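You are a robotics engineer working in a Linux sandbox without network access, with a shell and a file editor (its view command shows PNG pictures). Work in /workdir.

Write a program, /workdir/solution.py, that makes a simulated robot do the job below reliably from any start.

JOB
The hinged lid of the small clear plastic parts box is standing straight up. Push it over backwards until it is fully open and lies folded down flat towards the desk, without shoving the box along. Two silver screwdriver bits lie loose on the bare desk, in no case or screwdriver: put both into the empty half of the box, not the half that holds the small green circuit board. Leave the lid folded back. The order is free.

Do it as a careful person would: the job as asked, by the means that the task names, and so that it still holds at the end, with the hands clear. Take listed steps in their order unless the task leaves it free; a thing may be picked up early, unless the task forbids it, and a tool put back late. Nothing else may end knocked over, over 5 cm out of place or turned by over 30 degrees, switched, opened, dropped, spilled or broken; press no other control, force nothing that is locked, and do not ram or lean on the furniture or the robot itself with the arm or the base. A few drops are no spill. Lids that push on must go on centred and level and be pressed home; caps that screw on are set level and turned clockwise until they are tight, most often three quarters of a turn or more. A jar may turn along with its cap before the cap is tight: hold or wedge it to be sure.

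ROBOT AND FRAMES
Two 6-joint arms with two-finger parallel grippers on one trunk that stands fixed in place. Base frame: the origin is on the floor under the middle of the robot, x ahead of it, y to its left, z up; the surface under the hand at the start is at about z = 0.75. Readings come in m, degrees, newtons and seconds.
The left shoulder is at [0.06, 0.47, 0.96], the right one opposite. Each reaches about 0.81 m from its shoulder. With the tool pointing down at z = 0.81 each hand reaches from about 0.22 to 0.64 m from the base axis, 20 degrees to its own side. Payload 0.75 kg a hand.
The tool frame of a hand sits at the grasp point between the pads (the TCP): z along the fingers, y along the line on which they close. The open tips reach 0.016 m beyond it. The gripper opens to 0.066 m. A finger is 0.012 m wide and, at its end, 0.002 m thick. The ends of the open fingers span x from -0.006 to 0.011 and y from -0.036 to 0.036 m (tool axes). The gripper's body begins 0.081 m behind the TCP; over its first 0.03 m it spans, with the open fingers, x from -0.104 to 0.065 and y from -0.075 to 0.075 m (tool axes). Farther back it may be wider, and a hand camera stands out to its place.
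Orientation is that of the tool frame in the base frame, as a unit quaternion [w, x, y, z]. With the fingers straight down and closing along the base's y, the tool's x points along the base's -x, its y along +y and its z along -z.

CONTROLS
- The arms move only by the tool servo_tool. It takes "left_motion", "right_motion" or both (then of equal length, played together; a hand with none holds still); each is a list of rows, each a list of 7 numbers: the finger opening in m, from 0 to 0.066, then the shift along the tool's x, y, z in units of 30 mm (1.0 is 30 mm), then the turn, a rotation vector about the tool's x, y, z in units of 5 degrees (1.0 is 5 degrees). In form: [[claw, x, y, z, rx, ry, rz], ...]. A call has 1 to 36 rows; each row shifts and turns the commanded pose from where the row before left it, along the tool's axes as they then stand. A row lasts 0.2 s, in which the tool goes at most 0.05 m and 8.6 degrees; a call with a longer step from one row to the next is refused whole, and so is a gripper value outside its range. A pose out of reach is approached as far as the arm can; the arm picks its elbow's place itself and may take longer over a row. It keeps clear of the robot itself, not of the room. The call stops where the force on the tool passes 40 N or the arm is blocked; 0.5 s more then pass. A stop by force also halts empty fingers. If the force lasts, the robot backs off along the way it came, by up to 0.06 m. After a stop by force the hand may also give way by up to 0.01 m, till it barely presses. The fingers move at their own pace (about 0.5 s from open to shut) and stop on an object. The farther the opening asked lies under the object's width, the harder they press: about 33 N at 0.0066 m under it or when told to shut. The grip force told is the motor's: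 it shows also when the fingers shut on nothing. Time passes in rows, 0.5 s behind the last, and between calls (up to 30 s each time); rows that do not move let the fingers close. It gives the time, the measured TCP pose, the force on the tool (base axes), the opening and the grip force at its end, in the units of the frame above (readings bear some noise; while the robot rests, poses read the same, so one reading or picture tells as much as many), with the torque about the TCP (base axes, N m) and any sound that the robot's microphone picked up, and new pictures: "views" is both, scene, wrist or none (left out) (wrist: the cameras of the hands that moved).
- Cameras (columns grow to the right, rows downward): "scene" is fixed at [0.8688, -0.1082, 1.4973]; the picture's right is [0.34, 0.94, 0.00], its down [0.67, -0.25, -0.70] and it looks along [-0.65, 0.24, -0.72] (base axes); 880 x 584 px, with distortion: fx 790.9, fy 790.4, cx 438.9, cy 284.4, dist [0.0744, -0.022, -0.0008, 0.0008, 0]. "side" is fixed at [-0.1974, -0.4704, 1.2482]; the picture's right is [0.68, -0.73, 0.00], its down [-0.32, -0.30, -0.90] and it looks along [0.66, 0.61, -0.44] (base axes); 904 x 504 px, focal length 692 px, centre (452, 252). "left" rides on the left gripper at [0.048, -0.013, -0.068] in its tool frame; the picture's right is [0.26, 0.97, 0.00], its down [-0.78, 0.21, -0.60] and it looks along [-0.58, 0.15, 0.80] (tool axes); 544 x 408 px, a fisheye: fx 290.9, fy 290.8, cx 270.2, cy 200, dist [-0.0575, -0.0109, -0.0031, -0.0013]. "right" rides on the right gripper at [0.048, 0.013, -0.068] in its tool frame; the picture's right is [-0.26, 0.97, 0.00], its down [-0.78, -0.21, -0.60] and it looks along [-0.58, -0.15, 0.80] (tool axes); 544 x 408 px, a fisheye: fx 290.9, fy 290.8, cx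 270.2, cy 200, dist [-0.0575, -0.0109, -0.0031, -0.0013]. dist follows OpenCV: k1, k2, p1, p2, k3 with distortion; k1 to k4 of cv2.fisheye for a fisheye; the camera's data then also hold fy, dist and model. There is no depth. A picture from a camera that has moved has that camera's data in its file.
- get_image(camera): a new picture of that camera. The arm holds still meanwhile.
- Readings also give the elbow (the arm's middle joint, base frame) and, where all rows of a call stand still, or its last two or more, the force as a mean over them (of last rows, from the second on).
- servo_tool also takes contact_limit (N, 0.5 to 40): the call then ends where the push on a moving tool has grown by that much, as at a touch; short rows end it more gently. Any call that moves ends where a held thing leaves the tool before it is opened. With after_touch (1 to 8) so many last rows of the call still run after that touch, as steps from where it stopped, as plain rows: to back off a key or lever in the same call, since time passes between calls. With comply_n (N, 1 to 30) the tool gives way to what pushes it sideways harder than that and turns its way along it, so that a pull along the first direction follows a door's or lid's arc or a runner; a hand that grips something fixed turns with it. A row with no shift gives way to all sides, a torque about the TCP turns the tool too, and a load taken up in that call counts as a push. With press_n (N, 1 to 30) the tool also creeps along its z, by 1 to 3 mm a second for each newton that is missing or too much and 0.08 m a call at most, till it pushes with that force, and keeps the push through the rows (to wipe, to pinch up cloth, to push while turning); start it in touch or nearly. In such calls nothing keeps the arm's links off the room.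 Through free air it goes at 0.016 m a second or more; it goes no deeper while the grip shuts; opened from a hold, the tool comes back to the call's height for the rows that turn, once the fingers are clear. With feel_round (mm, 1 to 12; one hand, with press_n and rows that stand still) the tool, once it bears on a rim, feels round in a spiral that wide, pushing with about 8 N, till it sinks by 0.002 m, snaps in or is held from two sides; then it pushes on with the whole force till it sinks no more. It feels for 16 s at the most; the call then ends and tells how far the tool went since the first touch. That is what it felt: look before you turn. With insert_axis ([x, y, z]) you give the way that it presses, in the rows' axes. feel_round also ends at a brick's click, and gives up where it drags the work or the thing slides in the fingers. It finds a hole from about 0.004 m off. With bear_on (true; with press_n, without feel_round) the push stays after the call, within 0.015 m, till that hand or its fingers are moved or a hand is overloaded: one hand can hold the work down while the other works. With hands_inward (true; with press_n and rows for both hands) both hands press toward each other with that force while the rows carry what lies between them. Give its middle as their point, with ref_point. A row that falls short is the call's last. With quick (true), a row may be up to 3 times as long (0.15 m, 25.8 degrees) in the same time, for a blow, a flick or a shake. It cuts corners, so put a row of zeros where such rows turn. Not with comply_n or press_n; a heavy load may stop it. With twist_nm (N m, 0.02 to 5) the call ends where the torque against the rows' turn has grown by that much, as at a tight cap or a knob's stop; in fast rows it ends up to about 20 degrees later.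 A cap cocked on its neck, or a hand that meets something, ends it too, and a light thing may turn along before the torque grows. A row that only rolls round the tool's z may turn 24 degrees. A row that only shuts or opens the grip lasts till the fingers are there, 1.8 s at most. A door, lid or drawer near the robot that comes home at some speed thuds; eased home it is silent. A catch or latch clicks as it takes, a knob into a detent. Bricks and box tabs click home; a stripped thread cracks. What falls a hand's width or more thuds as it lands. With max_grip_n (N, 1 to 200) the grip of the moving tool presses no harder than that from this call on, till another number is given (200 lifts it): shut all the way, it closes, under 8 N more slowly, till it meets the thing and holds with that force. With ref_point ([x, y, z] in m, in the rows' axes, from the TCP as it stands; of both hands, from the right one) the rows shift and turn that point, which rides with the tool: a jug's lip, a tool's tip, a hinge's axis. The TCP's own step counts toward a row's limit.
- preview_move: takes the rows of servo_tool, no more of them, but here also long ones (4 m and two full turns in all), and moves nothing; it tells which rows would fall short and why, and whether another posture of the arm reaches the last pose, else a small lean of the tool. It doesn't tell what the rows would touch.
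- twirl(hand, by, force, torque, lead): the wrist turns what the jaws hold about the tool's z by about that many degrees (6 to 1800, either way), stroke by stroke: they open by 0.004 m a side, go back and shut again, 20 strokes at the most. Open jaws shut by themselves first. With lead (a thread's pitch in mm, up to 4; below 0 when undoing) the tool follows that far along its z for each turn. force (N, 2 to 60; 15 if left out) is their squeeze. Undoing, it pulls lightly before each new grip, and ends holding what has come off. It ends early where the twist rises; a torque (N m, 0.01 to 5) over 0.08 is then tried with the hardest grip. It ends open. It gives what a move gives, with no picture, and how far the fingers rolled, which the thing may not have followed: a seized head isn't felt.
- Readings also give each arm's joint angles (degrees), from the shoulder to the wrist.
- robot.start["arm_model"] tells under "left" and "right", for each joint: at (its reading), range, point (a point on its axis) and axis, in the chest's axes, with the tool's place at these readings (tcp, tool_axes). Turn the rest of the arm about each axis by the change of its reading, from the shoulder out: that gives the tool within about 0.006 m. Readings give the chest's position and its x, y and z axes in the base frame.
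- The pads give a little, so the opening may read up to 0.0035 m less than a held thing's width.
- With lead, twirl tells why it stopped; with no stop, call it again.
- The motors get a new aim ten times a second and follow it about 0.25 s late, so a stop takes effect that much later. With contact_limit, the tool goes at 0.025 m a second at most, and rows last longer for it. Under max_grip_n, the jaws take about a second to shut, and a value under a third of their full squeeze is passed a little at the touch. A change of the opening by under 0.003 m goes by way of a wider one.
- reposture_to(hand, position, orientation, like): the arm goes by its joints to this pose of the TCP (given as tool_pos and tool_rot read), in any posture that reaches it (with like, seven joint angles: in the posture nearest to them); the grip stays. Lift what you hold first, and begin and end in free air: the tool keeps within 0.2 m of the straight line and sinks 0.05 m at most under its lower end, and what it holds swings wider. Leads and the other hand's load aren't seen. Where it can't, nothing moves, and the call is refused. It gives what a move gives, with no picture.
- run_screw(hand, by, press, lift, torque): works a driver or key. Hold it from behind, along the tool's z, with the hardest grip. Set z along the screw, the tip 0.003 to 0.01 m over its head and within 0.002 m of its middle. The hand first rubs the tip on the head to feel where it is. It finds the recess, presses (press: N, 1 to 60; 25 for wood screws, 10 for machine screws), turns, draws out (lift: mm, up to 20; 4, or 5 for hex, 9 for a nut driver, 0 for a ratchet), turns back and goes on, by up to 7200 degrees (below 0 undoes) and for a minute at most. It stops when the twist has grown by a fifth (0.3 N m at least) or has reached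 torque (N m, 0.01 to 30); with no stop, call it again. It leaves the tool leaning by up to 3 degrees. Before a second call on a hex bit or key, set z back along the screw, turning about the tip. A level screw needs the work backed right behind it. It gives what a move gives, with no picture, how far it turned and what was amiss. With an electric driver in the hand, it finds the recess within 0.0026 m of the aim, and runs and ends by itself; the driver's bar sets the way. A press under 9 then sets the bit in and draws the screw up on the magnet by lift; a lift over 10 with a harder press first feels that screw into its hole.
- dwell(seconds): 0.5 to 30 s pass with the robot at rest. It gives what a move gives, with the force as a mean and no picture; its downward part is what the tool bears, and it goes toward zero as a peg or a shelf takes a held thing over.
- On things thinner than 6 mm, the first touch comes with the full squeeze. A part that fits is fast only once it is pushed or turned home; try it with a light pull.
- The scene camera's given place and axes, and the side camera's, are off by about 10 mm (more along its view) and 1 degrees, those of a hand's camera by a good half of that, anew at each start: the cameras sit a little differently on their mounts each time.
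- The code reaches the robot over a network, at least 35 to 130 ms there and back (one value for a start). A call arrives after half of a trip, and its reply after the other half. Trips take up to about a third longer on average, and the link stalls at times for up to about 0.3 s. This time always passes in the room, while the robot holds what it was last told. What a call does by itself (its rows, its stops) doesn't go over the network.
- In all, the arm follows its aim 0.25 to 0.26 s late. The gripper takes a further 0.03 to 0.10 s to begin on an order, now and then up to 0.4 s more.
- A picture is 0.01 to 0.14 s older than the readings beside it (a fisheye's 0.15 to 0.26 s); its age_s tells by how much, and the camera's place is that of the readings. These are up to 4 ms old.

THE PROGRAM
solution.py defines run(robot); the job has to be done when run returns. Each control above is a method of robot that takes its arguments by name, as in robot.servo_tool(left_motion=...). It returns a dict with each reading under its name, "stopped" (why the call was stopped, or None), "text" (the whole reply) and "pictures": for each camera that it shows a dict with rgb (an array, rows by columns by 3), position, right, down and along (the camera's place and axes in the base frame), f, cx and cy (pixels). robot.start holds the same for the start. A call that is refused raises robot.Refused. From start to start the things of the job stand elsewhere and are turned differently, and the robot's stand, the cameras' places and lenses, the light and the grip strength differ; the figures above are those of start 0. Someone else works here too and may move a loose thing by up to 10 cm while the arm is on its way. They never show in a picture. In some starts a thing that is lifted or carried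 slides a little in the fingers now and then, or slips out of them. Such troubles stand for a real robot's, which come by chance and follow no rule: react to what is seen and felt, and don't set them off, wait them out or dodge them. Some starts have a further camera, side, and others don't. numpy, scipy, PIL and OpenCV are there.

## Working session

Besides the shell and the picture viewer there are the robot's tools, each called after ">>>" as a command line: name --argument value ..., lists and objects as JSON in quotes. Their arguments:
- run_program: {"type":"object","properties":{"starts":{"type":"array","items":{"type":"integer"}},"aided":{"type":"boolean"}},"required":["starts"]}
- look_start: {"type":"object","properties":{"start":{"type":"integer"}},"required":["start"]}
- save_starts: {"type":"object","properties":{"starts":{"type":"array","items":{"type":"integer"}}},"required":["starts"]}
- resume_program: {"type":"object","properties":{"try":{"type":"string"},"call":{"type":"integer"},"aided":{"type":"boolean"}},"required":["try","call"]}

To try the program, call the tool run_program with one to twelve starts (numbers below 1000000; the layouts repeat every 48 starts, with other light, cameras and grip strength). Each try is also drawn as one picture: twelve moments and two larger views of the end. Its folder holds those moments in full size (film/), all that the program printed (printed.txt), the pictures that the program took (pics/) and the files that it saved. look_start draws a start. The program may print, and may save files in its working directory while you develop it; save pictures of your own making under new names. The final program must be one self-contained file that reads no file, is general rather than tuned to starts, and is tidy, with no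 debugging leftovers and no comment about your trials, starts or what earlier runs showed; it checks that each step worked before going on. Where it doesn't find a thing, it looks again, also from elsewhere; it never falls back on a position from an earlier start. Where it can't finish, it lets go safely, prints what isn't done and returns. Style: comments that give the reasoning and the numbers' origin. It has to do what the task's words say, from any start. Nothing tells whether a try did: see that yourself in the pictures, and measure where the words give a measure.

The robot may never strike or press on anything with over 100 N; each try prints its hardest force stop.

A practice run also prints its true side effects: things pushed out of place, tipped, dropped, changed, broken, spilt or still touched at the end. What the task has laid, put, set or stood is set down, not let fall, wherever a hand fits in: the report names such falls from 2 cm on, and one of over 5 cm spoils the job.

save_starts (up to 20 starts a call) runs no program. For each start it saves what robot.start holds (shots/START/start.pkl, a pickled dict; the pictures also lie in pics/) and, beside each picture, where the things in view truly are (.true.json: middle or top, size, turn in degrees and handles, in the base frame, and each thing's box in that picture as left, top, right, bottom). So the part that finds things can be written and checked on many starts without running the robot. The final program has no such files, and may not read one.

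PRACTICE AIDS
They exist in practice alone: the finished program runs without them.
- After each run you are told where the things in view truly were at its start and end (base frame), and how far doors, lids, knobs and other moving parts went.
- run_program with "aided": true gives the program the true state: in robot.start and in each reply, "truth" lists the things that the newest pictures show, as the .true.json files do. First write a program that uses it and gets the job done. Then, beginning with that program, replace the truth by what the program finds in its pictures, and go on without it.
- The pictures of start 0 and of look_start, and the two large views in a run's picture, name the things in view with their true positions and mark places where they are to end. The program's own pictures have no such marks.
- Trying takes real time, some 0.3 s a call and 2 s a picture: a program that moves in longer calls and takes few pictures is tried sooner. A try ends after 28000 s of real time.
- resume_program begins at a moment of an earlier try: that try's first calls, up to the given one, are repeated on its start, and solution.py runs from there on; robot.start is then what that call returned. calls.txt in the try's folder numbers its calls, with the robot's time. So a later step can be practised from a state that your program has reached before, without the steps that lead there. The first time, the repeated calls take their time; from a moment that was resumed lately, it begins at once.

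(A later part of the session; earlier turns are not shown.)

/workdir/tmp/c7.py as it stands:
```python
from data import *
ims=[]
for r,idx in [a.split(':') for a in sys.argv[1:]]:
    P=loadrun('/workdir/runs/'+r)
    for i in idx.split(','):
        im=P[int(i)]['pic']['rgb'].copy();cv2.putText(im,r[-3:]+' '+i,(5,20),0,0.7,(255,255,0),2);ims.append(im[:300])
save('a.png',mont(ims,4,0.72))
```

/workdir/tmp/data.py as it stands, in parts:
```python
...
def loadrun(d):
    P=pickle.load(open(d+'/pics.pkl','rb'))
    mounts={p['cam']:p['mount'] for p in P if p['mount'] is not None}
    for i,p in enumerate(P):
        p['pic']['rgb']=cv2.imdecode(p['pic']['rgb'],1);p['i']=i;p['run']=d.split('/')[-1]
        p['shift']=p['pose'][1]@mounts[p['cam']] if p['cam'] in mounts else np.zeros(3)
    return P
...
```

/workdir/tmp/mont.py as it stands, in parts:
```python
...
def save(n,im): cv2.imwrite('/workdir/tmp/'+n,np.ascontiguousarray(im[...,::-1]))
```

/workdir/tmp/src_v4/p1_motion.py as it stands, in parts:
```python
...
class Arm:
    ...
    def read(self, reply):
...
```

View /workdir/tmp/a.png

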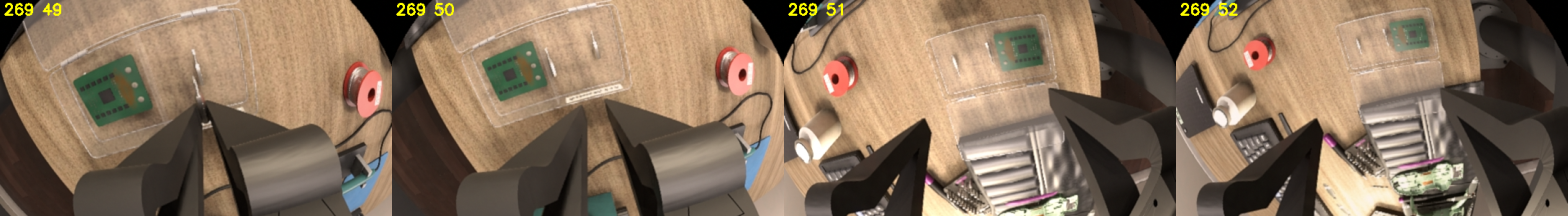

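```bash
cd /workdir/tmp && cat > z1.py <<'EOF'
from data import *
P=loadrun('/workdir/runs/020_start269')
a=P[50]['pic']['rgb'][0:180,60:360]; b=P[31]['pic']['rgb'][0:180,60:360]
save('a.png',np.hstack([cv2.resize(x,None,fx=2.5,fy=2.5,interpolation=cv2.INTER_CUBIC) for x in (b,a)]))
EOF
python z1.py; cat d6.py; sed -n 1,110p ../src/p3_find.py
```

```text
import glob,re,sys,numpy as np
for r in sorted(sum((glob.glob('/workdir/runs/'+a) for a in sys.argv[1:]),[])):
    L=open(r+'/dev.txt').read().split('\n')
    for i,l in enumerate(L):
        if '> set_down' in l:
            kind='aside' if any('lay_aside' in x for x in L[i-7:i]) else 'box'
            m=re.search(r'(\w+) Pose\(\[(.*?)\] yaw(\S+) lean\[(.*?)\]',l);aim=np.array(m.group(2).split(),float)
            pts=[];j=i+1
            while ' . ' in L[j] or 'lower' in L[j]:
                k=re.search(r'\. \w \[(.*?)\]',L[j])
                if k: pts.append(np.array(k.group(1).split(),float))
                j+=1
            if kind=='aside':
                p=next((x for x in L[j:] if ' pic ' in x and ' f [' in x and (m.group(1)=='right' or True)),None)
                cands=[]
                for x in L[j:]:
                    if ' pic ' in x and ' f [' in x:
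                        cands+=[np.array(eval(t)) for t in re.findall(r' [fc] (\[.*?\])',x)]
                if not cands: continue
                b=min(cands,key=lambda c:np.linalg.norm(c-aim)+(c[2]>0.7535)) 
                yaw=np.radians(float(m.group(3)));R=np.array([[np.cos(yaw),np.sin(yaw)],[-np.sin(yaw),np.cos(yaw)]])
                ex='bit-aim %s bit-tip(along,across) %s'%(((b-aim)[:2]*1e3).round(),(R@(b-pts[-4])[:2]*1e3).round())
            else: ex=''
            if kind=='aside' or len(sys.argv)==2: print(r[-12:],kind,m.group(1)[0],'lean',m.group(4),'touch-aim',((pts[-4]-aim)*1e3).round(),'relax',((pts[-3]-pts[-4])*1e3).round(),'open',((pts[-1]-pts[-3])*1e3).round(),ex)
from p2_view import *
from collections import namedtuple
from scipy.ndimage import maximum_filter1d
# ---8<---

BIT_Z = DESK + 0.002                         # a bit is a 4 mm hexagon, 26 mm long
BOARD_Z = DESK + 0.005                       # the board measures 44 by 48 mm
FLOOR_Z = DESK + 0.002                       # the box measures 126 by 74 by 22 mm
HINGE_Z = DESK + 0.023
BOX_HALF, BOX_DEPTH, LID_LENGTH = 0.063, 0.075, 0.077
LID_UP, LID_FLAT = 95.0, 170.0               # degrees from shut; the hinge stops at 170
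FOLDED = 159.0                               # from above, the pictures give a flat lid's angle to about 10 degrees

Bit = namedtuple("Bit", "place axis quality")


class Box:
    """The box's own frame: u along the hinge towards the empty half, v backwards, from the hinge's middle."""

    def __init__(self, board, yaw):
        self.board, self.yaw = board, yaw
        self.u, self.v = unit(yaw), unit(yaw + 90)
        self.hinge = at_height(board + 0.031 * self.u + 0.038 * self.v, HINGE_Z)
        self.empty_half = self.point(0.03, -0.038, FLOOR_Z)

    def point(self, u, v, z):
        return at_height(self.hinge + u * self.u + v * self.v, z)

    def matches(self, other):
        """The same box unmoved, but for the errors of the hands' readings."""
        return apart(self.board, other.board) < 0.025 and abs(wrap(self.yaw - other.yaw)) < 20

    def local(self, points):
        return np.moveaxis((points - self.hinge) @ np.array([self.u, self.v, UP]).T, -1, 0)

    def along_lid(self, angle):
        return -np.cos(np.radians(angle)) * self.v + np.sin(np.radians(angle)) * UP

    def outside(self, points, u_range=(-BOX_HALF, BOX_HALF), v_range=(-BOX_DEPTH, 0.0)):
        """Distance, seen from above, from a rectangle of this frame (the box's body); negative inside it."""
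        u, v, _ = self.local(points)
        du, dv = (np.maximum(low - x, x - high) for x, (low, high) in ((u, u_range), (v, v_range)))
        return np.hypot(np.maximum(du, 0), np.maximum(dv, 0)) + np.minimum(np.maximum(du, dv), 0)

    def from_lid(self, points, angle):
        """Distance from the lid or from the space under it, which a hand that comes from above can't get to."""
        (u, v, z), (back, up) = self.local(points), self.along_lid(angle) @ np.array([self.v, UP]).T
        z = np.maximum(z, up * np.clip(v / (back + 1e-9), 0.0, LID_LENGTH))
        along = np.clip(v * back + z * up, 0.0, LID_LENGTH)
        return np.sqrt(np.maximum(np.abs(u) - BOX_HALF, 0.0) ** 2 + (v - along * back) ** 2 + (z - along * up) ** 2)

    def clearance(self, points, angle):
        """Distance from the walls, the divider and the lid at this angle."""
        level = np.minimum(np.abs(self.outside(points)), self.outside(points, (0.0, 0.0)))
        return np.minimum(np.hypot(level, np.maximum(points[..., 2] - HINGE_Z, 0.0)), self.from_lid(points, angle))

    def hides(self, view, point, margin):
        """Whether the line of sight to a point on the desk runs through the box, whose hinges look like bits."""
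        return min(self.outside(view.at_level(point, z)) for z in np.linspace(BIT_Z, HINGE_Z, 4)) < margin


def find_box(view):
    """The box, placed by its green board, or None. The plastic itself hardly shows."""
    points = view.field(BOARD_Z)
    _, greenness, _, brightness = view.sample(points).transpose(2, 0, 1)
    best, best_fill = None, 0.92             # green parts of the drone fill less of their bounding rectangle
    for level in (0.12, 0.18, 0.26):         # glare and the clear lid wash the green out, from 0.6 down to 0.25
        mask = ((greenness > level) & (brightness > 25)).astype(np.uint8)
        mask = cv2.morphologyEx(mask, cv2.MORPH_OPEN, np.ones((3, 3)))
        for contour in cv2.findContours(mask, cv2.RETR_EXTERNAL, cv2.CHAIN_APPROX_SIMPLE)[0]:
            (column, row), size, angle = cv2.minAreaRect(contour)
            if min(size) < 38 or max(size) > 55:
                continue
            place = points[0, 0] + [row * 0.001, column * 0.001, 0.0]
            patch = view.sample(grid(place, (0.03, 0.03), 0.001, BOARD_Z, -angle))[..., 1]
            board, border = patch[10:-10, 10:-10], np.r_[patch[0], patch[-1], patch[:, 0], patch[:, -1]]
            # The end with the holes and the amber tape is the least green, and points at the empty half.
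            ends = [board[-15:, 8:-8].mean(), board[8:-8, -15:].mean(), board[:15, 8:-8].mean(), board[8:-8, :15].mean()]
            green = np.percentile(board, 75)
            fill = cv2.contourArea(cv2.convexHull(contour)) / np.prod(size)
            if fill > best_fill and np.median(border) < 0.3 * green and np.diff(np.sort(ends))[0] > 0.12 * green:
                best, best_fill = Box(place, wrap(90 * np.argmin(ends) - angle)), fill
    return best


def grey_excess(layers):
    """How much greyer than its surroundings each point of a 1 mm grid is."""
    grey = np.where(layers[..., 3] < 1, 0.4, layers[..., 0])
    ground = cv2.medianBlur(np.clip(grey * 250 + 100, 0, 255).astype(np.uint8), 21) / 250.0 - 0.4
    return cv2.GaussianBlur(grey - np.minimum(ground, 0.15), (0, 0), 0.8)


def find_bits(view):
    """Steel-grey strips of a bit's size with bare wood all round, the clearest first."""
    points = view.field(BIT_Z)
    layers = view.sample(points)
    excess, found = grey_excess(layers), []
    for level in (0.04, 0.06, 0.09, 0.13, 0.18):
        _, labels, boxes, _ = cv2.connectedComponentsWithStats((excess > level).astype(np.uint8))
        for label in np.flatnonzero((boxes[:, 4] > 35) & (boxes[:, 2:4].max(axis=1) < 37)):
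            left, top, wide, high = boxes[label, :4]
            window = np.s_[max(top - 8, 0):top + high + 8, max(left - 8, 0):left + wide + 8]
            blob = labels[window] == label
            gap = cv2.distanceTransform((~blob).astype(np.uint8), cv2.DIST_L2, 3)
            ring = (gap > 2.5) & (gap < 7)
            spots, near = points[window][blob], layers[window]
            axis = np.linalg.eigh(np.cov(spots[:, :2].T))[1][:, 1]
            length = np.ptp(spots[:, :2] @ axis) * 1000 + 1
            width = blob.sum() / length
            peak, clutter = np.percentile(excess[window][blob], 90), np.percentile(excess[window][ring], 95)
```

View /workdir/tmp/a.png

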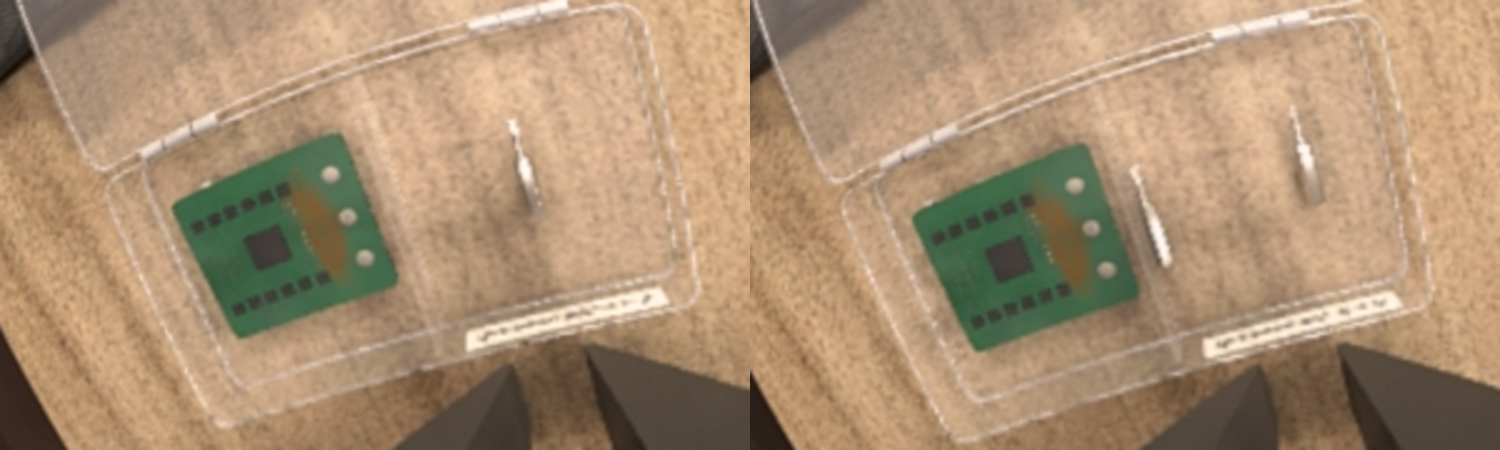

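```bash
cd /workdir/runs && for r in 020_start203 020_start229; do echo == $r; grep -E "plan_stopover|<inspect|<survey|> pick|!|> fetch|> put_in|tip_lid|raise_lid|fold_lid|<inside" $r/dev.txt | cut -c1-190; done
```

```text
== 020_start203
  41.1  <survey Box([0.3952 -0.0957] 109) [Bit([0.3892 -0.1831] ax-148 q0.18), Bit([0.6053 0.2489] ax86 q0.17)] ['[0.0032 0.0015 0.0018]', '[0.0035 -0.0031 -0.0024]']
  46.4   <inspect Box([0.4035 -0.0901] 109) lid 93.7493190407047 tilt [-1.  -3.4]
  60.4   <inspect Box([0.4032 -0.0905] 108) lid 93.64669246206448 tilt [-0.9 -3.1]
  60.4   > tip_lid  right
  73.1   <inspect Box([0.4040 -0.0894] 108) lid 62.71194785902709 tilt [-0.8 -3.5]
  80.8   > pick  right Bit([0.4059 -0.1785] ax-148 q0.18)
 102.3    < plan_stopover Pose([0.5400 -0.0800 0.7530] yaw39 lean[-3. 29.] c6.2)
 122.3   <inspect Box([0.4025 -0.0939] 108) lid 60.831548329544496 tilt [-1.5 -2.3]
 136.0   <inspect Box([0.4022 -0.0904] 109) lid 60.865610784951514 tilt [-0.7 -3.2]
 136.0   > raise_lid  right
 149.4   <inspect Box([0.4020 -0.0908] 108) lid 96.10668910817938 tilt [-0.7 -2.8]
 163.2   <inspect Box([0.4049 -0.0910] 109) lid 97.73219859112076 tilt [-1.3 -3.5]
 163.2   > fold_lid  right
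 183.4   <inspect Box([0.4036 -0.0913] 110) lid 167.05516208929203 tilt [-1.1 -3.1]
 183.4  > fetch  Bit([0.5400 -0.0800] ax39 q1.00)
 186.1   > pick  right Bit([0.5360 -0.0851] ax-141 q0.18)
 216.2   > put_in_box  right Pose([0.4207 -0.0447 0.7560] yaw-160 lean[-4. 11.] c0.8)
 241.6    <inside [[0.4316 -0.0319 0.7540]]
 241.6  > fetch  Bit([0.6053 0.2489] ax86 q0.17)
 254.9   > pick  left Bit([0.6049 0.2500] ax85 q0.17)
 278.0   > put_in_box  left Pose([0.4275 -0.0583 0.7560] yaw20 lean[ 21. -10.] c35.4)
 298.9    <inside [[0.4364 -0.0539 0.7540], [0.4314 -0.0286 0.7540]]
 310.5  <inspect Box([0.4029 -0.0909] 110) lid 167.10157331205528 tilt [-0.8 -3.1]
 314.1  <inspect Box([0.4041 -0.0913] 110) lid 167.33242311822875 tilt [-1.3 -3.2]
 317.7  <inspect Box([0.4031 -0.0923] 110) lid 167.56908427402576 tilt [-1.2 -2.8]
 321.3  <inspect Box([0.4030 -0.0902] 110) lid 167.69518540022833 tilt [-0.7 -3.5]
 324.9  <inspect Box([0.4037 -0.0908] 110) lid 167.5296047334172 tilt [-1.  -3.2]
 328.5  <inspect Box([0.4039 -0.0912] 110) lid 167.5826854027999 tilt [-1.2 -3.2]
 332.1  <inspect Box([0.4020 -0.0916] 111) lid 168.7760178513322 tilt [-0.7 -3. ]
 335.6  <inspect Box([0.4043 -0.0910] 110) lid 168.18708528223877 tilt [-1.1 -3.4]
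 339.2  <inspect Box([0.4045 -0.0923] 110) lid 168.66038249592825 tilt [-1.4 -3.1]
 342.8  <inspect Box([0.4040 -0.0912] 111) lid 169.28236389214038 tilt [-1.  -3.4]
 346.4  <inspect Box([0.4020 -0.0926] 110) lid 166.53888095384627 tilt [-1.  -2.7]
 349.9  <inspect Box([0.4018 -0.0908] 110) lid 166.6247542170874 tilt [-0.5 -3. ]
 353.5  <inspect Box([0.4027 -0.0911] 110) lid 166.61076696419093 tilt [-0.8 -2.9]
 357.1  <inspect Box([0.4036 -0.0914] 110) lid 167.3317716859036 tilt [-1.1 -3. ]
 360.8  <inspect Box([0.4017 -0.0930] 111) lid 165.48363499070678 tilt [-1.  -2.4]
 364.3  <inspect Box([0.4013 -0.0918] 110) lid 165.76034699212002 tilt [-0.8 -2.8]
 367.9  <inspect Box([0.4000 -0.0921] 110) lid 166.57115024423436 tilt [-0.5 -2.5]
 371.5  <inspect Box([0.4033 -0.0915] 110) lid 167.15393726899953 tilt [-1.  -3.1]
 375.2  <inspect Box([0.4039 -0.0922] 110) lid 168.26891622570093 tilt [-1.3 -3. ]
 378.8  <inspect Box([0.4027 -0.0913] 110) lid 166.82386159180322 tilt [-0.9 -3. ]
 382.3  <inspect Box([0.4052 -0.0916] 110) lid 169.19454300606108 tilt [-1.5 -3.4]
 385.9  <inspect Box([0.4037 -0.0919] 110) lid 167.7811575212337 tilt [-1.2 -3. ]
 389.5  <inspect Box([0.4027 -0.0910] 111) lid 168.82284718323123 tilt [-0.7 -3.2]
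 393.0  <inspect Box([0.4025 -0.0917] 111) lid 167.92098600456214 tilt [-0.9 -3. ]
 396.6  <inspect Box([0.4052 -0.0911] 110) lid 169.0620549397751 tilt [-1.3 -3.6]
 400.2  <inspect Box([0.4047 -0.0913] 110) lid 167.86011168689245 tilt [-1.4 -3.3]
 403.8  <inspect Box([0.4036 -0.0914] 110) lid 167.4931562751959 tilt [-1.1 -3.1]
 407.3  <inspect Box([0.4043 -0.0925] 111) lid 169.2925871301332 tilt [-1.4 -3.1]
 410.9  <inspect Box([0.4045 -0.0916] 110) lid 167.39821500286936 tilt [-1.4 -3.2]
 414.5  <inspect Box([0.4023 -0.0923] 110) lid 166.89603778998188 tilt [-1.1 -2.7]
 418.1  <inspect Box([0.4040 -0.0913] 111) lid 168.91823454606381 tilt [-1.1 -3.3]
 421.6  <inspect Box([0.4020 -0.0925] 111) lid 168.14016522893948 tilt [-0.9 -2.6]
 425.2  <inspect Box([0.4036 -0.0917] 110) lid 168.19552662881907 tilt [-1.2 -3.2]
 428.8  <inspect Box([0.4038 -0.0909] 110) lid 167.938467878204 tilt [-1.  -3.3]
 432.3  <inspect Box([0.4020 -0.0924] 110) lid 167.15723108196516 tilt [-0.9 -2.7]
 435.9  <inspect Box([0.4054 -0.0914] 110) lid 169.22242228952027 tilt [-1.5 -3.4]
 439.5  <inspect Box([0.4020 -0.0925] 110) lid 166.1398883010894 tilt [-1.1 -2.5]
 443.1  <inspect Box([0.4021 -0.0913] 110) lid 166.4225323793243 tilt [-0.8 -2.9]
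 446.7  <inspect Box([0.4028 -0.0913] 110) lid 166.9083204376346 tilt [-1.  -3.1]
== 020_start229
  40.4  <survey Box([0.3666 -0.2034] 173) [Bit([0.2990 -0.2462] ax-153 q0.18), Bit([0.5092 0.2047] ax85 q0.17), Bit([0.5513 0.3018] ax92 q0.08)] ['[-0.0051 -0.0005 -0.0002]', '[0.0003 0.0061
  47.6   <inspect Box([0.3769 -0.2005] 173) lid 93.14944670706814 tilt [ 0.5 -5.1]
  55.5   > pick  right Bit([0.3063 -0.2323] ax-155 q0.17)
  67.0    ! straddle Trouble('a finger came down on something beside the bit')
  76.3   <inspect Box([0.3760 -0.2028] 173) lid 91.80355749389994 tilt [-0.1 -4.1]
  84.2   > pick  right Bit([0.3064 -0.2341] ax-153 q0.17)
 100.2   ! pick Trouble('the fingers missed the bit')
 109.3   <inspect Box([0.3774 -0.2011] 173) lid 92.63177468674662 tilt [-0.1 -4.7]
 117.1   > pick  right Bit([0.3031 -0.2365] ax-159 q0.15)
 135.0    ! straddle Trouble('a finger came down on something beside the bit')
 149.6   <inspect Box([0.3743 -0.2020] 173) lid 92.00009467564065 tilt [ 0.4 -3.9]
 157.5   > pick  right Bit([0.3016 -0.2369] ax-160 q0.19)
 167.2   ! pick Trouble('the bit is no longer where it was')
 181.5   <inspect Box([0.3749 -0.2030] 173) lid 92.03747436550373 tilt [ 0.2 -3.8]
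 189.4   > pick  right Bit([0.3014 -0.2375] ax-159 q0.17)
 205.9   ! pick Trouble('the fingers missed the bit')
 214.9   <inspect Box([0.3752 -0.2012] 173) lid 92.4127408291102 tilt [ 0.5 -4.3]
 222.8   > pick  right Bit([0.3009 -0.2380] ax-167 q0.16)
 244.3    < plan_stopover Pose([0.4950 -0.1000 0.7530] yaw40 lean[ 6. -0.] c4.6)
 272.2   <inspect Box([0.3775 -0.2009] 176) lid 63.5648204000303 tilt [ 0.5 -4. ]
 285.9   <inspect Box([0.3782 -0.2001] 175) lid 64.07210771951547 tilt [ 0.6 -4.3]
 285.9   > raise_lid  right
 299.4   <inspect Box([0.3789 -0.2007] 176) lid 93.18562931892887 tilt [ 0.4 -4.3]
 307.5   > pick  right Bit([0.4383 -0.3042] ax143 q0.11)
 317.4   ! pick Trouble('the bit is no longer where it was')
 331.8   <inspect Box([0.3782 -0.2012] 175) lid 93.24577914858314 tilt [ 0.3 -4. ]
 339.4   > pick  right Bit([0.4388 -0.3057] ax147 q0.09)
 349.1   ! pick Trouble('the bit is no longer where it was')
 363.2   <inspect Box([0.3787 -0.2021] 175) lid 92.91650049303554 tilt [-0.1 -4. ]
 376.6   <inspect Box([0.3783 -0.2012] 175) lid 92.89944703426889 tilt [ 0.3 -4. ]
 376.6   > fold_lid  right
 396.9   <inspect Box([0.3771 -0.1958] -180) lid 170.0 tilt [ 0.3 -4.6]
 396.9  > fetch  Bit([0.4388 -0.3057] ax147 q0.09)
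 402.2  > fetch  Bit([0.4950 -0.1000] ax40 q1.00)
 405.1   > pick  right Bit([0.4938 -0.1006] ax-146 q0.19)
 431.1   > put_in_box  right Pose([0.3451 -0.1518 0.7560] yaw-90 lean[0. 0.] c0.0)
 459.2    <inside [[0.3403 -0.1585 0.7540]]
 459.2  > fetch  Bit([0.5092 0.2047] ax85 q0.17)
 468.7   > pick  left Bit([0.5099 0.2080] ax86 q0.18)
 492.6    < plan_stopover Pose([0.3350 -0.0750 0.7530] yaw55 lean[18. -3.] c10.6)
 512.0  > fetch  Bit([0.3350 -0.0750] ax55 q1.00)
 523.4   > pick  right Bit([0.3480 -0.0771] ax54 q0.18)
 567.5   > put_in_box  right Pose([0.3493 -0.1548 0.7560] yaw-90 lean[4. 0.] c0.7)
 590.9    <inside [[0.3470 -0.1573 0.7540], [0.3395 -0.1593 0.7540]]
 596.1  <inspect Box([0.3711 -0.1973] -180) lid 170.0 tilt [ 0.7 -3.7]
```

```bash
cd /workdir/runs && awk '$1>=55 && $1<=68' 020_start229/dev.txt | cut -c1-170; echo ...; awk '$1>=84 && $1<=101' 020_start229/dev.txt | cut -c1-170; echo ...; awk '$1>=117 && $1<=136' 020_start229/dev.txt | cut -c1-170; cd ../tmp; python c7.py 020_start229:23,24,25,26,33,34,35,36
```

```text
  55.5    . r [0.4268 -0.2513 0.8837] w0.0659 g0 [-15.3, -7.5, -2.1]  
  55.5    pic 20 lid 94.8 [0.374, -0.191, 0.773] 176.0 f [0.299, -0.227, 0.752] c [0.506, 0.204, 0.752]
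  55.5    > bits_near   [0.3717 -0.2452 0.7500] 0.120
  55.5    < bits_near []
  55.5    > in_lids_way  right Bit([0.3063 -0.2323] ax-155 q0.17)
  55.5     < plan_grasp None
  55.5    < in_lids_way True
  55.5   < bit_behind_lid Bit([0.3063 -0.2323] ax-155 q0.17)
  55.5   < plan_grasp Pose([0.3063 -0.2323 0.7500] yaw10 lean[31. -3.] c14.8)
  55.5   < plan_grasp Pose([0.3063 -0.2323 0.7500] yaw40 lean[ 3. -3.] c9.9)
  55.5   > pick  right Bit([0.3063 -0.2323] ax-155 q0.17)
  55.5    < plan_grasp Pose([0.3063 -0.2323 0.7500] yaw10 lean[31. -3.] c14.8)
  58.4    . r [0.3081 -0.2323 0.8875] w0.0300 g0 [7.4, 11.8, -2.8]  
  60.4    . r [0.3050 -0.2324 0.8245] w0.0300 g0 [1.8, 3.6, 6.1]  
  60.4    pic 21 lid 94.8 [0.374, -0.191, 0.773] 176.0 f [0.299, -0.227, 0.752] c [0.506, 0.204, 0.752]
  60.4    > bits_near   [0.3063 -0.2323 0.7520] 0.025
  60.4    < bits_near [Bit([0.3244 -0.2368] ax-158 q0.16)]
  60.4    < trace_bit [Bit([0.3233 -0.2373] ax-158 q0.86), -2.065]
  62.1    . r [0.3233 -0.2383 0.7943] w0.0300 g0 [-8.3, -9.0, 5.5]  
  62.1    pic 22 lid 94.8 [0.374, -0.191, 0.773] 176.0 f [0.299, -0.227, 0.752] c [0.506, 0.204, 0.752]
  62.1    < trace_bit [Bit([0.3240 -0.2357] ax-158 q0.84), -2.014]
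  63.6    . r [0.3232 -0.2346 0.7724] w0.0300 g0 [-6.8, -9.2, 6.1]  
  63.6    pic 23 lid 94.8 [0.374, -0.191, 0.773] 176.0 f [0.299, -0.227, 0.752] c [0.506, 0.204, 0.752]
  63.6    < trace_bit [Bit([0.3255 -0.2354] ax-158 q0.75), -1.382]
  63.6    > straddle  right Bit([0.3255 -0.2354] ax-158 q0.75) Pose([0.3063 -0.2323 0.7500] yaw10 lean[31. -3.] c14.8) -0.004
  66.0     . r [0.3339 -0.2322 0.7655] w0.0229 g0 [-13.8, -13.0, 26.9]  
  66.0     > lower right 0.742
  67.0      . r [0.3348 -0.2316 0.7656] w0.0229 g0 [-14.7, -12.6, 30.0]  
  67.0    ! straddle Trouble('a finger came down on something beside the bit')
  67.0  > open_lid 
  67.0   > inspect  right
...
  84.2    . r [0.4260 -0.2536 0.8852] w0.0660 g0 [-16.5, -8.0, -3.4]  
  84.2    pic 28 lid 94.8 [0.374, -0.191, 0.773] 176.0 f [0.299, -0.227, 0.752] c [0.506, 0.204, 0.752]
  84.2    > bits_near   [0.3706 -0.2475 0.7500] 0.120
  84.2    < bits_near []
  84.2    > in_lids_way  right Bit([0.3064 -0.2341] ax-153 q0.17)
  84.2     < plan_grasp None
  84.2    < in_lids_way True
  84.2   < bit_behind_lid Bit([0.3064 -0.2341] ax-153 q0.17)
  84.2   < plan_grasp Pose([0.3064 -0.2341 0.7500] yaw12 lean[31. -2.] c15.1)
  84.2   < plan_grasp Pose([0.3064 -0.2341 0.7500] yaw42 lean[6. 0.] c9.1)
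  84.2   > pick  right Bit([0.3064 -0.2341] ax-153 q0.17)
  84.2    < plan_grasp Pose([0.3064 -0.2341 0.7500] yaw-3 lean[35. -6.] c20.1)
  87.0    . r [0.3075 -0.2345 0.8855] w0.0301 g0 [7.5, 11.1, -3.9]  
  89.0    . r [0.3073 -0.2350 0.8249] w0.0301 g0 [1.9, 4.8, 6.5]  
  89.0    pic 29 lid 94.8 [0.374, -0.191, 0.773] 176.0 f [0.299, -0.227, 0.752] c [0.506, 0.204, 0.752]
  89.0    > bits_near   [0.3064 -0.2341 0.7520] 0.025
  89.0    < bits_near [Bit([0.3280 -0.2382] ax-158 q0.16)]
  89.0    < trace_bit [Bit([0.3280 -0.2382] ax-158 q0.79), -2.399]
  90.7    . r [0.3264 -0.2394 0.7944] w0.0301 g0 [-7.7, -8.2, 5.1]  
  90.7    pic 30 lid 94.8 [0.374, -0.191, 0.773] 176.0 f [0.299, -0.227, 0.752] c [0.506, 0.204, 0.752]
  90.7    < trace_bit [Bit([0.3254 -0.2366] ax-158 q0.77), -2.674]
  92.2    . r [0.3261 -0.2350 0.7725] w0.0301 g0 [-3.2, -6.9, 7.0]  
  92.2    pic 31 lid 94.8 [0.374, -0.191, 0.773] 176.0 f [0.299, -0.227, 0.752] c [0.506, 0.204, 0.752]
  92.2    < trace_bit [Bit([0.3277 -0.2363] ax-161 q0.67), -2.077]
  92.2    > straddle  right Bit([0.3277 -0.2363] ax-161 q0.67) Pose([0.3064 -0.2341 0.7500] yaw-3 lean[35. -6.] c20.1) -0.004
  94.5     . r [0.3325 -0.2356 0.7594] w0.0249 g0 [-10.4, -9.3, 10.6]  
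  94.5     > lower right 0.742
  95.5      . r [0.3329 -0.2353 0.7594] w0.0249 g0 [-11.0, -9.3, 16.9]  
  95.5     pic 32 lid 94.8 [0.374, -0.191, 0.773] 176.0 f [0.299, -0.227, 0.752] c [0.506, 0.204, 0.752]
  95.5     < trace_bit [Bit([0.3188 -0.2333] ax-167 q0.67), 0.569]
  96.7    . r [0.3331 -0.2351 0.7594] w0.0078 g0 [-10.4, -14.2, 18.7]  
  96.7    > lower right 0.757
  97.7     . r [0.3340 -0.2346 0.7598] w0.0078 g0 [-12.0, -11.9, 22.0]  
  99.1    . r [0.3344 -0.2345 0.7598] w0.0022 g0 [-10.5, -10.6, 22.3]  
 100.2    . r [0.3345 -0.2344 0.7598] w0.0120 g0 [-10.9, -8.5, 21.9]  
 100.2   ! pick Trouble('the fingers missed the bit')
 100.2  > open_lid 
 100.2   > inspect  right
...
 117.1    . r [0.4268 -0.2523 0.8837] w0.0662 g0 [-16.1, -9.1, -2.6]  
 117.1    pic 37 lid 94.8 [0.374, -0.191, 0.773] 176.0 f [0.295, -0.23, 0.752] c [0.506, 0.204, 0.752]
 117.1    > bits_near   [0.3718 -0.2458 0.7500] 0.120
 117.1    < bits_near []
 117.1    > in_lids_way  right Bit([0.3031 -0.2365] ax-159 q0.15)
 117.1     < plan_grasp None
 117.1    < in_lids_way True
 117.1   < bit_behind_lid Bit([0.3031 -0.2365] ax-159 q0.15)
 117.1   < plan_grasp Pose([0.3031 -0.2365 0.7500] yaw6 lean[26. -5.] c13.8)
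 117.1   < plan_grasp Pose([0.3031 -0.2365 0.7500] yaw36 lean[ 6. -0.] c10.9)
 117.1   > pick  right Bit([0.3031 -0.2365] ax-159 q0.15)
 117.1    < plan_grasp Pose([0.3031 -0.2365 0.7500] yaw171 lean[35. -6.] c18.4)
 124.8    . r [0.3048 -0.2353 0.8870] w0.0302 g0 [6.7, 10.8, -3.8]  
 126.8    . r [0.3026 -0.2366 0.8256] w0.0302 g0 [1.7, 4.5, 6.5]  
 126.8    pic 38 lid 94.8 [0.374, -0.191, 0.773] 176.0 f [0.295, -0.23, 0.752] c [0.506, 0.204, 0.752]
 126.8    > bits_near   [0.3031 -0.2365 0.7520] 0.025
 126.8    < bits_near [Bit([0.3209 -0.2374] ax-159 q0.11)]
 126.8    < trace_bit [Bit([0.3183 -0.2384] ax-159 q0.80), -1.300]
 128.3    . r [0.3120 -0.2401 0.8053] w0.0302 g0 [-7.0, -9.7, 5.4]  
 128.3    pic 39 lid 94.8 [0.374, -0.191, 0.773] 176.0 f [0.295, -0.23, 0.752] c [0.506, 0.204, 0.752]
 128.3    < trace_bit [Bit([0.3173 -0.2377] ax-159 q0.91), -1.397]
 129.4    . r [0.3123 -0.2396 0.8054] w0.0302 g0 [-6.9, -7.7, 6.1]  
 129.4    pic 40 lid 94.8 [0.374, -0.191, 0.773] 176.0 f [0.295, -0.23, 0.752] c [0.506, 0.204, 0.752]
 129.4    < trace_bit [Bit([0.3171 -0.2378] ax-159 q0.89), -1.578]
 129.4    > straddle  right Bit([0.3171 -0.2378] ax-159 q0.89) Pose([0.3031 -0.2365 0.7500] yaw171 lean[35. -6.] c18.4) -0.004
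 131.1     . r [0.3129 -0.2397 0.8047] w0.0258 g0 [-7.0, -9.5, 4.1]  
 131.1     > lower right 0.742
 132.1      . r [0.3130 -0.2393 0.8048] w0.0258 g0 [-6.4, -9.1, 4.2]  
 133.0      . r [0.3133 -0.2393 0.8049] w0.0258 g0 [-4.6, -7.3, 4.4]  
 134.0      . r [0.3134 -0.2389 0.8049] w0.0258 g0 [-4.6, -7.0, 3.1]  
 135.0      . r [0.3136 -0.2387 0.8050] w0.0258 g0 [-3.5, -7.6, 3.9]  
 135.0    ! straddle Trouble('a finger came down on something beside the bit')
 135.0  > open_lid 
 135.0   > inspect  right
```

View /workdir/runs/020_start229/film.png

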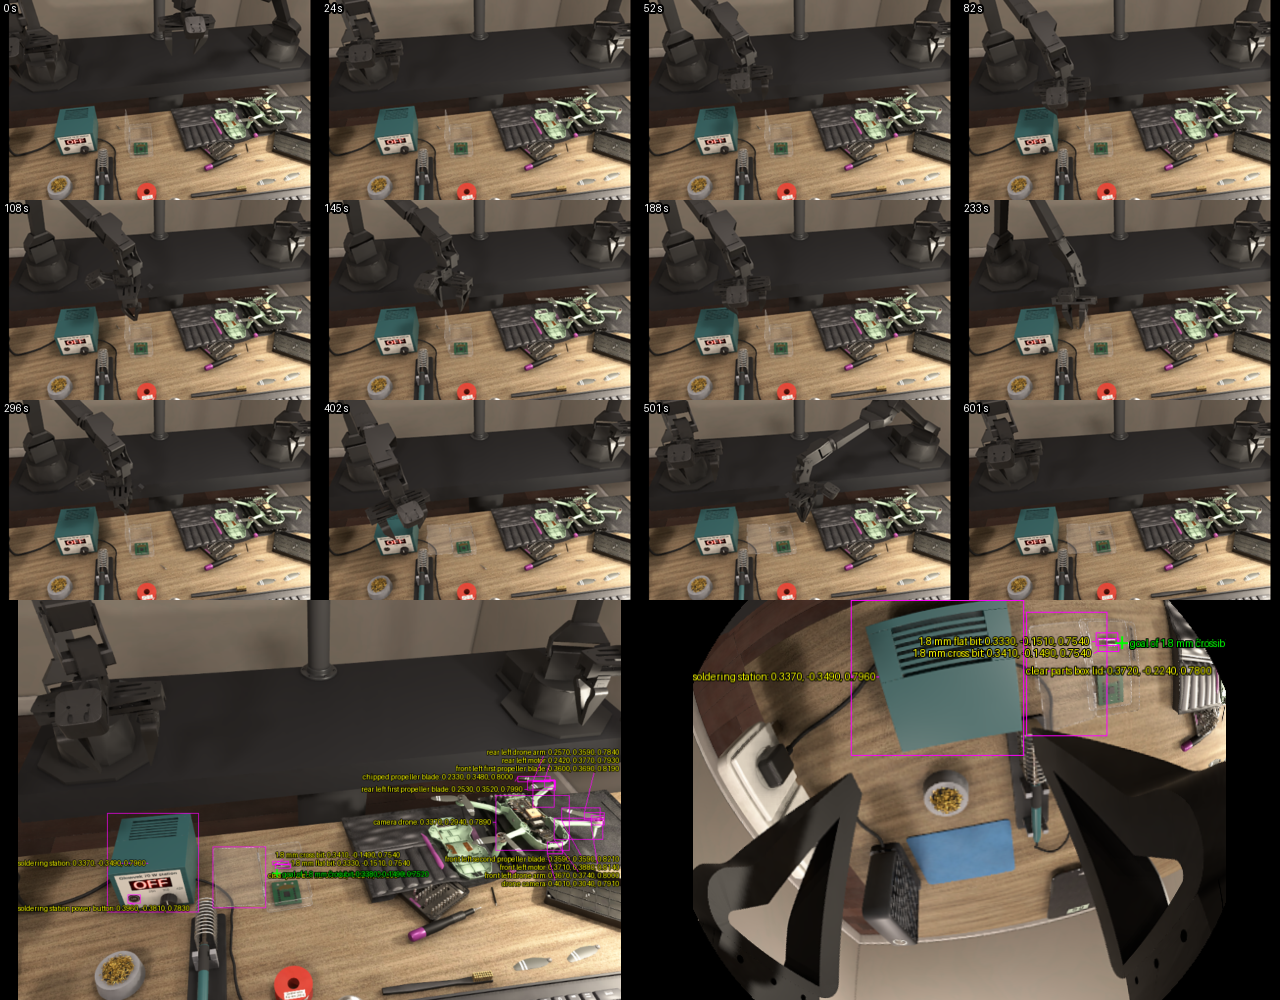

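```bash
cd /workdir/tmp && cat > z2.py <<'EOF'
import glob,re,sys,numpy as np
rows=[]
for r in sorted(sum((glob.glob('/workdir/runs/'+a) for a in sys.argv[1:]),[])):
    try: L=open(r+'/dev.txt').read().split('\n')
    except: continue
    for i,l in enumerate(L):
        if '> straddle' in l:
            m=re.search(r'(\w+) Bit\(\[(.*?)\] ax(\S+) q(\S+)\) Pose\(\[(.*?)\] yaw(\S+) lean\[(.*?)\]',l)
            side=m.group(1);seen=np.array(m.group(2).split(),float);lean=np.array(m.group(7).split(),float)
            p=next((x for x in L[i::-1] if ' pic ' in x and ' f [' in x),None)
            if p is None: continue
            c=[np.array(eval(t)) for t in re.findall(r' [fc] (\[.*?\])',p)]
            t=min(c,key=lambda c:np.linalg.norm(c-seen))
            j=i+1;z=None;res='ok'
            while j<len(L) and not re.search(r'> (deliver|fetch|open_lid|survey)',L[j]):
                if (' pic ' in L[j] or '! straddle' in L[j]) and z is None:
                    k=re.search(r'\. \w \[(.*?)\]',L[j-1])
                    if k: z=float(k.group(1).split()[2])
                if '!' in L[j]: res=L[j].split('Trouble')[-1][2:22]
                j+=1
            sh=np.array([0.06,0.47 if side=='left' else -0.47]);d=seen[:2]-sh;R=np.linalg.norm(d);o=d/R;n=np.array([-o[1],o[0]])
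            e=(seen-t)[:2]*1e3
            rows.append((lean@o,r[-12:],side[0],R,lean@n,e@o,e@n,z,res))
for x in sorted(rows):
    if abs(x[0])>9 or abs(x[4])>14 or x[8]!='ok': print('out %4.0f %s %s R%.2f side %4.0f  err out %4.0f side %4.0f z %s %s'%x)
E=np.array([[x[0],x[5],x[7] or np.nan] for x in rows if abs(x[0])<=9]);print(len(E),np.nanmean(E,0),np.nanstd(E,0))
EOF
python z2.py '015*' '016*' '017*' '018*' '019*' '020*'
```

```text
Traceback (most recent call last):
  File "/workdir/tmp/z2.py", line 13, in <module>
    t=min(c,key=lambda c:np.linalg.norm(c-seen))
  File "/workdir/tmp/z2.py", line 13, in <lambda>
    t=min(c,key=lambda c:np.linalg.norm(c-seen))
                                        ~^~~~~
ValueError: operands could not be broadcast together with shapes (3,) (2,) 
```

```bash
cd /workdir/tmp && sed -i 's/t=min(c,key=lambda c:np.linalg.norm(c-seen))/seen=seen[:2];t=min(c,key=lambda c:np.linalg.norm(c[:2]-seen))[:2]/' z2.py && python z2.py '015*' '016*' '017*' '018*' '019*' '020*'
```

```text
out  -25 018_start174 r R0.38 side   -0  err out    1 side    6 z 0.7492 ok
out  -19 018_start173 r R0.42 side   -7  err out   -2 side    4 z 0.7529 ok
out  -16 /019_start74 r R0.41 side   -4  err out    3 side    4 z 0.7496 ok
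out  -16 016_start126 r R0.38 side   -1  err out    2 side    5 z 0.7505 ok
out  -15 /019_start80 r R0.37 side   -4  err out   -6 side   -6 z 0.7545 ok
out  -15 020_start128 r R0.37 side    1  err out   -3 side   -4 z 0.7545 ok
out  -15 /019_start81 r R0.45 side    1  err out    5 side    7 z 0.7506 ok
out  -15 018_start148 r R0.34 side    8  err out   -1 side   -0 z 0.7517 ok
out  -15 020_start269 r R0.41 side   -2  err out   -2 side    3 z 0.7521 ok
out  -12 018_start154 r R0.38 side   -3  err out    0 side    4 z 0.7526 ok
out  -12 018_start174 r R0.45 side   10  err out    2 side    4 z 0.7511 ok
out  -11 016_start106 r R0.38 side    1  err out    1 side    4 z 0.7514 ok
out  -11 016_start100 r R0.34 side    8  err out    0 side   -1 z 0.7514 ok
out  -11 018_start182 r R0.38 side   -1  err out   -0 side    7 z 0.7507 ok
out  -10 020_start194 l R0.50 side   -0  err out    1 side   -1 z 0.7526 ok
out  -10 020_start278 r R0.38 side   -2  err out   -1 side    7 z 0.75 ok
out  -10 018_start173 r R0.47 side   18  err out    2 side    6 z 0.7558 the fingers missed t
out   -9 018_start133 l R0.52 side   -2  err out   -2 side    1 z 0.7516 ok
out   -9 019_start221 r R0.41 side   -6  err out   -3 side    2 z 0.7522 ok
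out   -6 018_start141 r R0.42 side   -3  err out    1 side    4 z 0.752 the fingers missed t
out   -6 018_start141 r R0.42 side    1  err out    1 side    5 z 0.7515 the fingers missed t
out   -6 018_start154 r R0.38 side    1  err out    0 side    4 z 0.7515 the fingers missed t
out   -6 018_start182 r R0.45 side   14  err out    5 side    6 z 0.7534 the fingers missed t
out   -2 016_start107 r R0.51 side   -8  err out   -2 side   -5 z 0.7556 the fingers missed t
out   -0 016_start104 r R0.50 side  -10  err out    2 side   -5 z 0.7553 the fingers missed t
out    0 016_start107 r R0.45 side    0  err out   -3 side   -4 z 0.7552 the fingers missed t
out    0 017_start136 r R0.42 side    0  err out   -1 side   -1 z 0.7541 the fingers missed t
out    5 019_start181 r R0.34 side   -1  err out   -5 side   -8 z 0.7535 the fingers missed t
out    9 020_start269 l R0.60 side    9  err out   -3 side    0 z 0.7522 the fingers missed t
out    9 018_start173 l R0.61 side   -1  err out   -2 side    3 z 0.7531 ok
out   10 020_start269 l R0.61 side    8  err out   -2 side    2 z 0.7523 ok
out   10 018_start141 l R0.61 side   -2  err out    1 side    2 z 0.7531 ok
out   10 019_start189 l R0.61 side   -2  err out    1 side    0 z 0.7532 ok
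out   10 019_start221 r R0.46 side   -3  err out    1 side   -3 z 0.7522 ok
out   10 016_start104 l R0.60 side   -7  err out   -4 side    1 z 0.7485 ok
out   10 017_start132 l R0.61 side   -1  err out    4 side    1 z 0.754 ok
out   10 019_start181 r R0.34 side  -11  err out   -1 side  -18 z 0.759 the fingers missed t
out   10 019_start189 r R0.42 side   -3  err out    2 side    3 z 0.7535 ok
out   11 019_start230 r R0.49 side    0  err out    3 side    2 z 0.7534 ok
out   13 018_start133 r R0.56 side    7  err out   -6 side   -7 z 0.7479 ok
out   14 020_start128 r R0.62 side    7  err out   -1 side   -9 z 0.7518 the right arm stoppe
out   14 020_start128 r R0.62 side    7  err out   -4 side   -9 z 0.7527 ok
out   14 020_start229 r R0.48 side    4  err out   -9 side   -8 z 0.7475 ok
out   15 020_start203 r R0.61 side   -1  err out   -3 side   -5 z 0.7503 ok
out   15 017_start155 r R0.62 side   -0  err out   -3 side   -5 z 0.7504 ok
out   15 017_start152 r R0.61 side   -0  err out   -1 side   -0 z 0.7491 ok
out   16 017_start127 r R0.63 side    1  err out    5 side    1 z 0.7559 ok
out   19 020_start229 r R0.35 side  -30  err out   14 side  -28 z 0.7582 the fingers missed t
out   19 020_start278 r R0.63 side   -1  err out    4 side   -2 z 0.7551 ok
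out   19 017_start132 r R0.63 side    0  err out    1 side    1 z 0.7511 ok
out   21 020_start229 r R0.35 side  -23  err out   14 side  -24 z 0.7656 a finger came down o
out   22 020_start229 r R0.35 side  -28  err out   14 side  -27 z 0.7589 ok
out   22 020_start229 r R0.35 side  -28  err out   11 side  -21 z 0.805 a finger came down o
out   22 020_start229 r R0.36 side  -28  err out   16 side  -26 z 0.7594 the fingers missed t
out   25 017_start149 r R0.66 side   -6  err out    6 side    2 z 0.7552 ok
91 [-0.38757465 -0.54127287  0.75130989] [4.38160310e+00 2.89159584e+00 1.65310596e-03]
```

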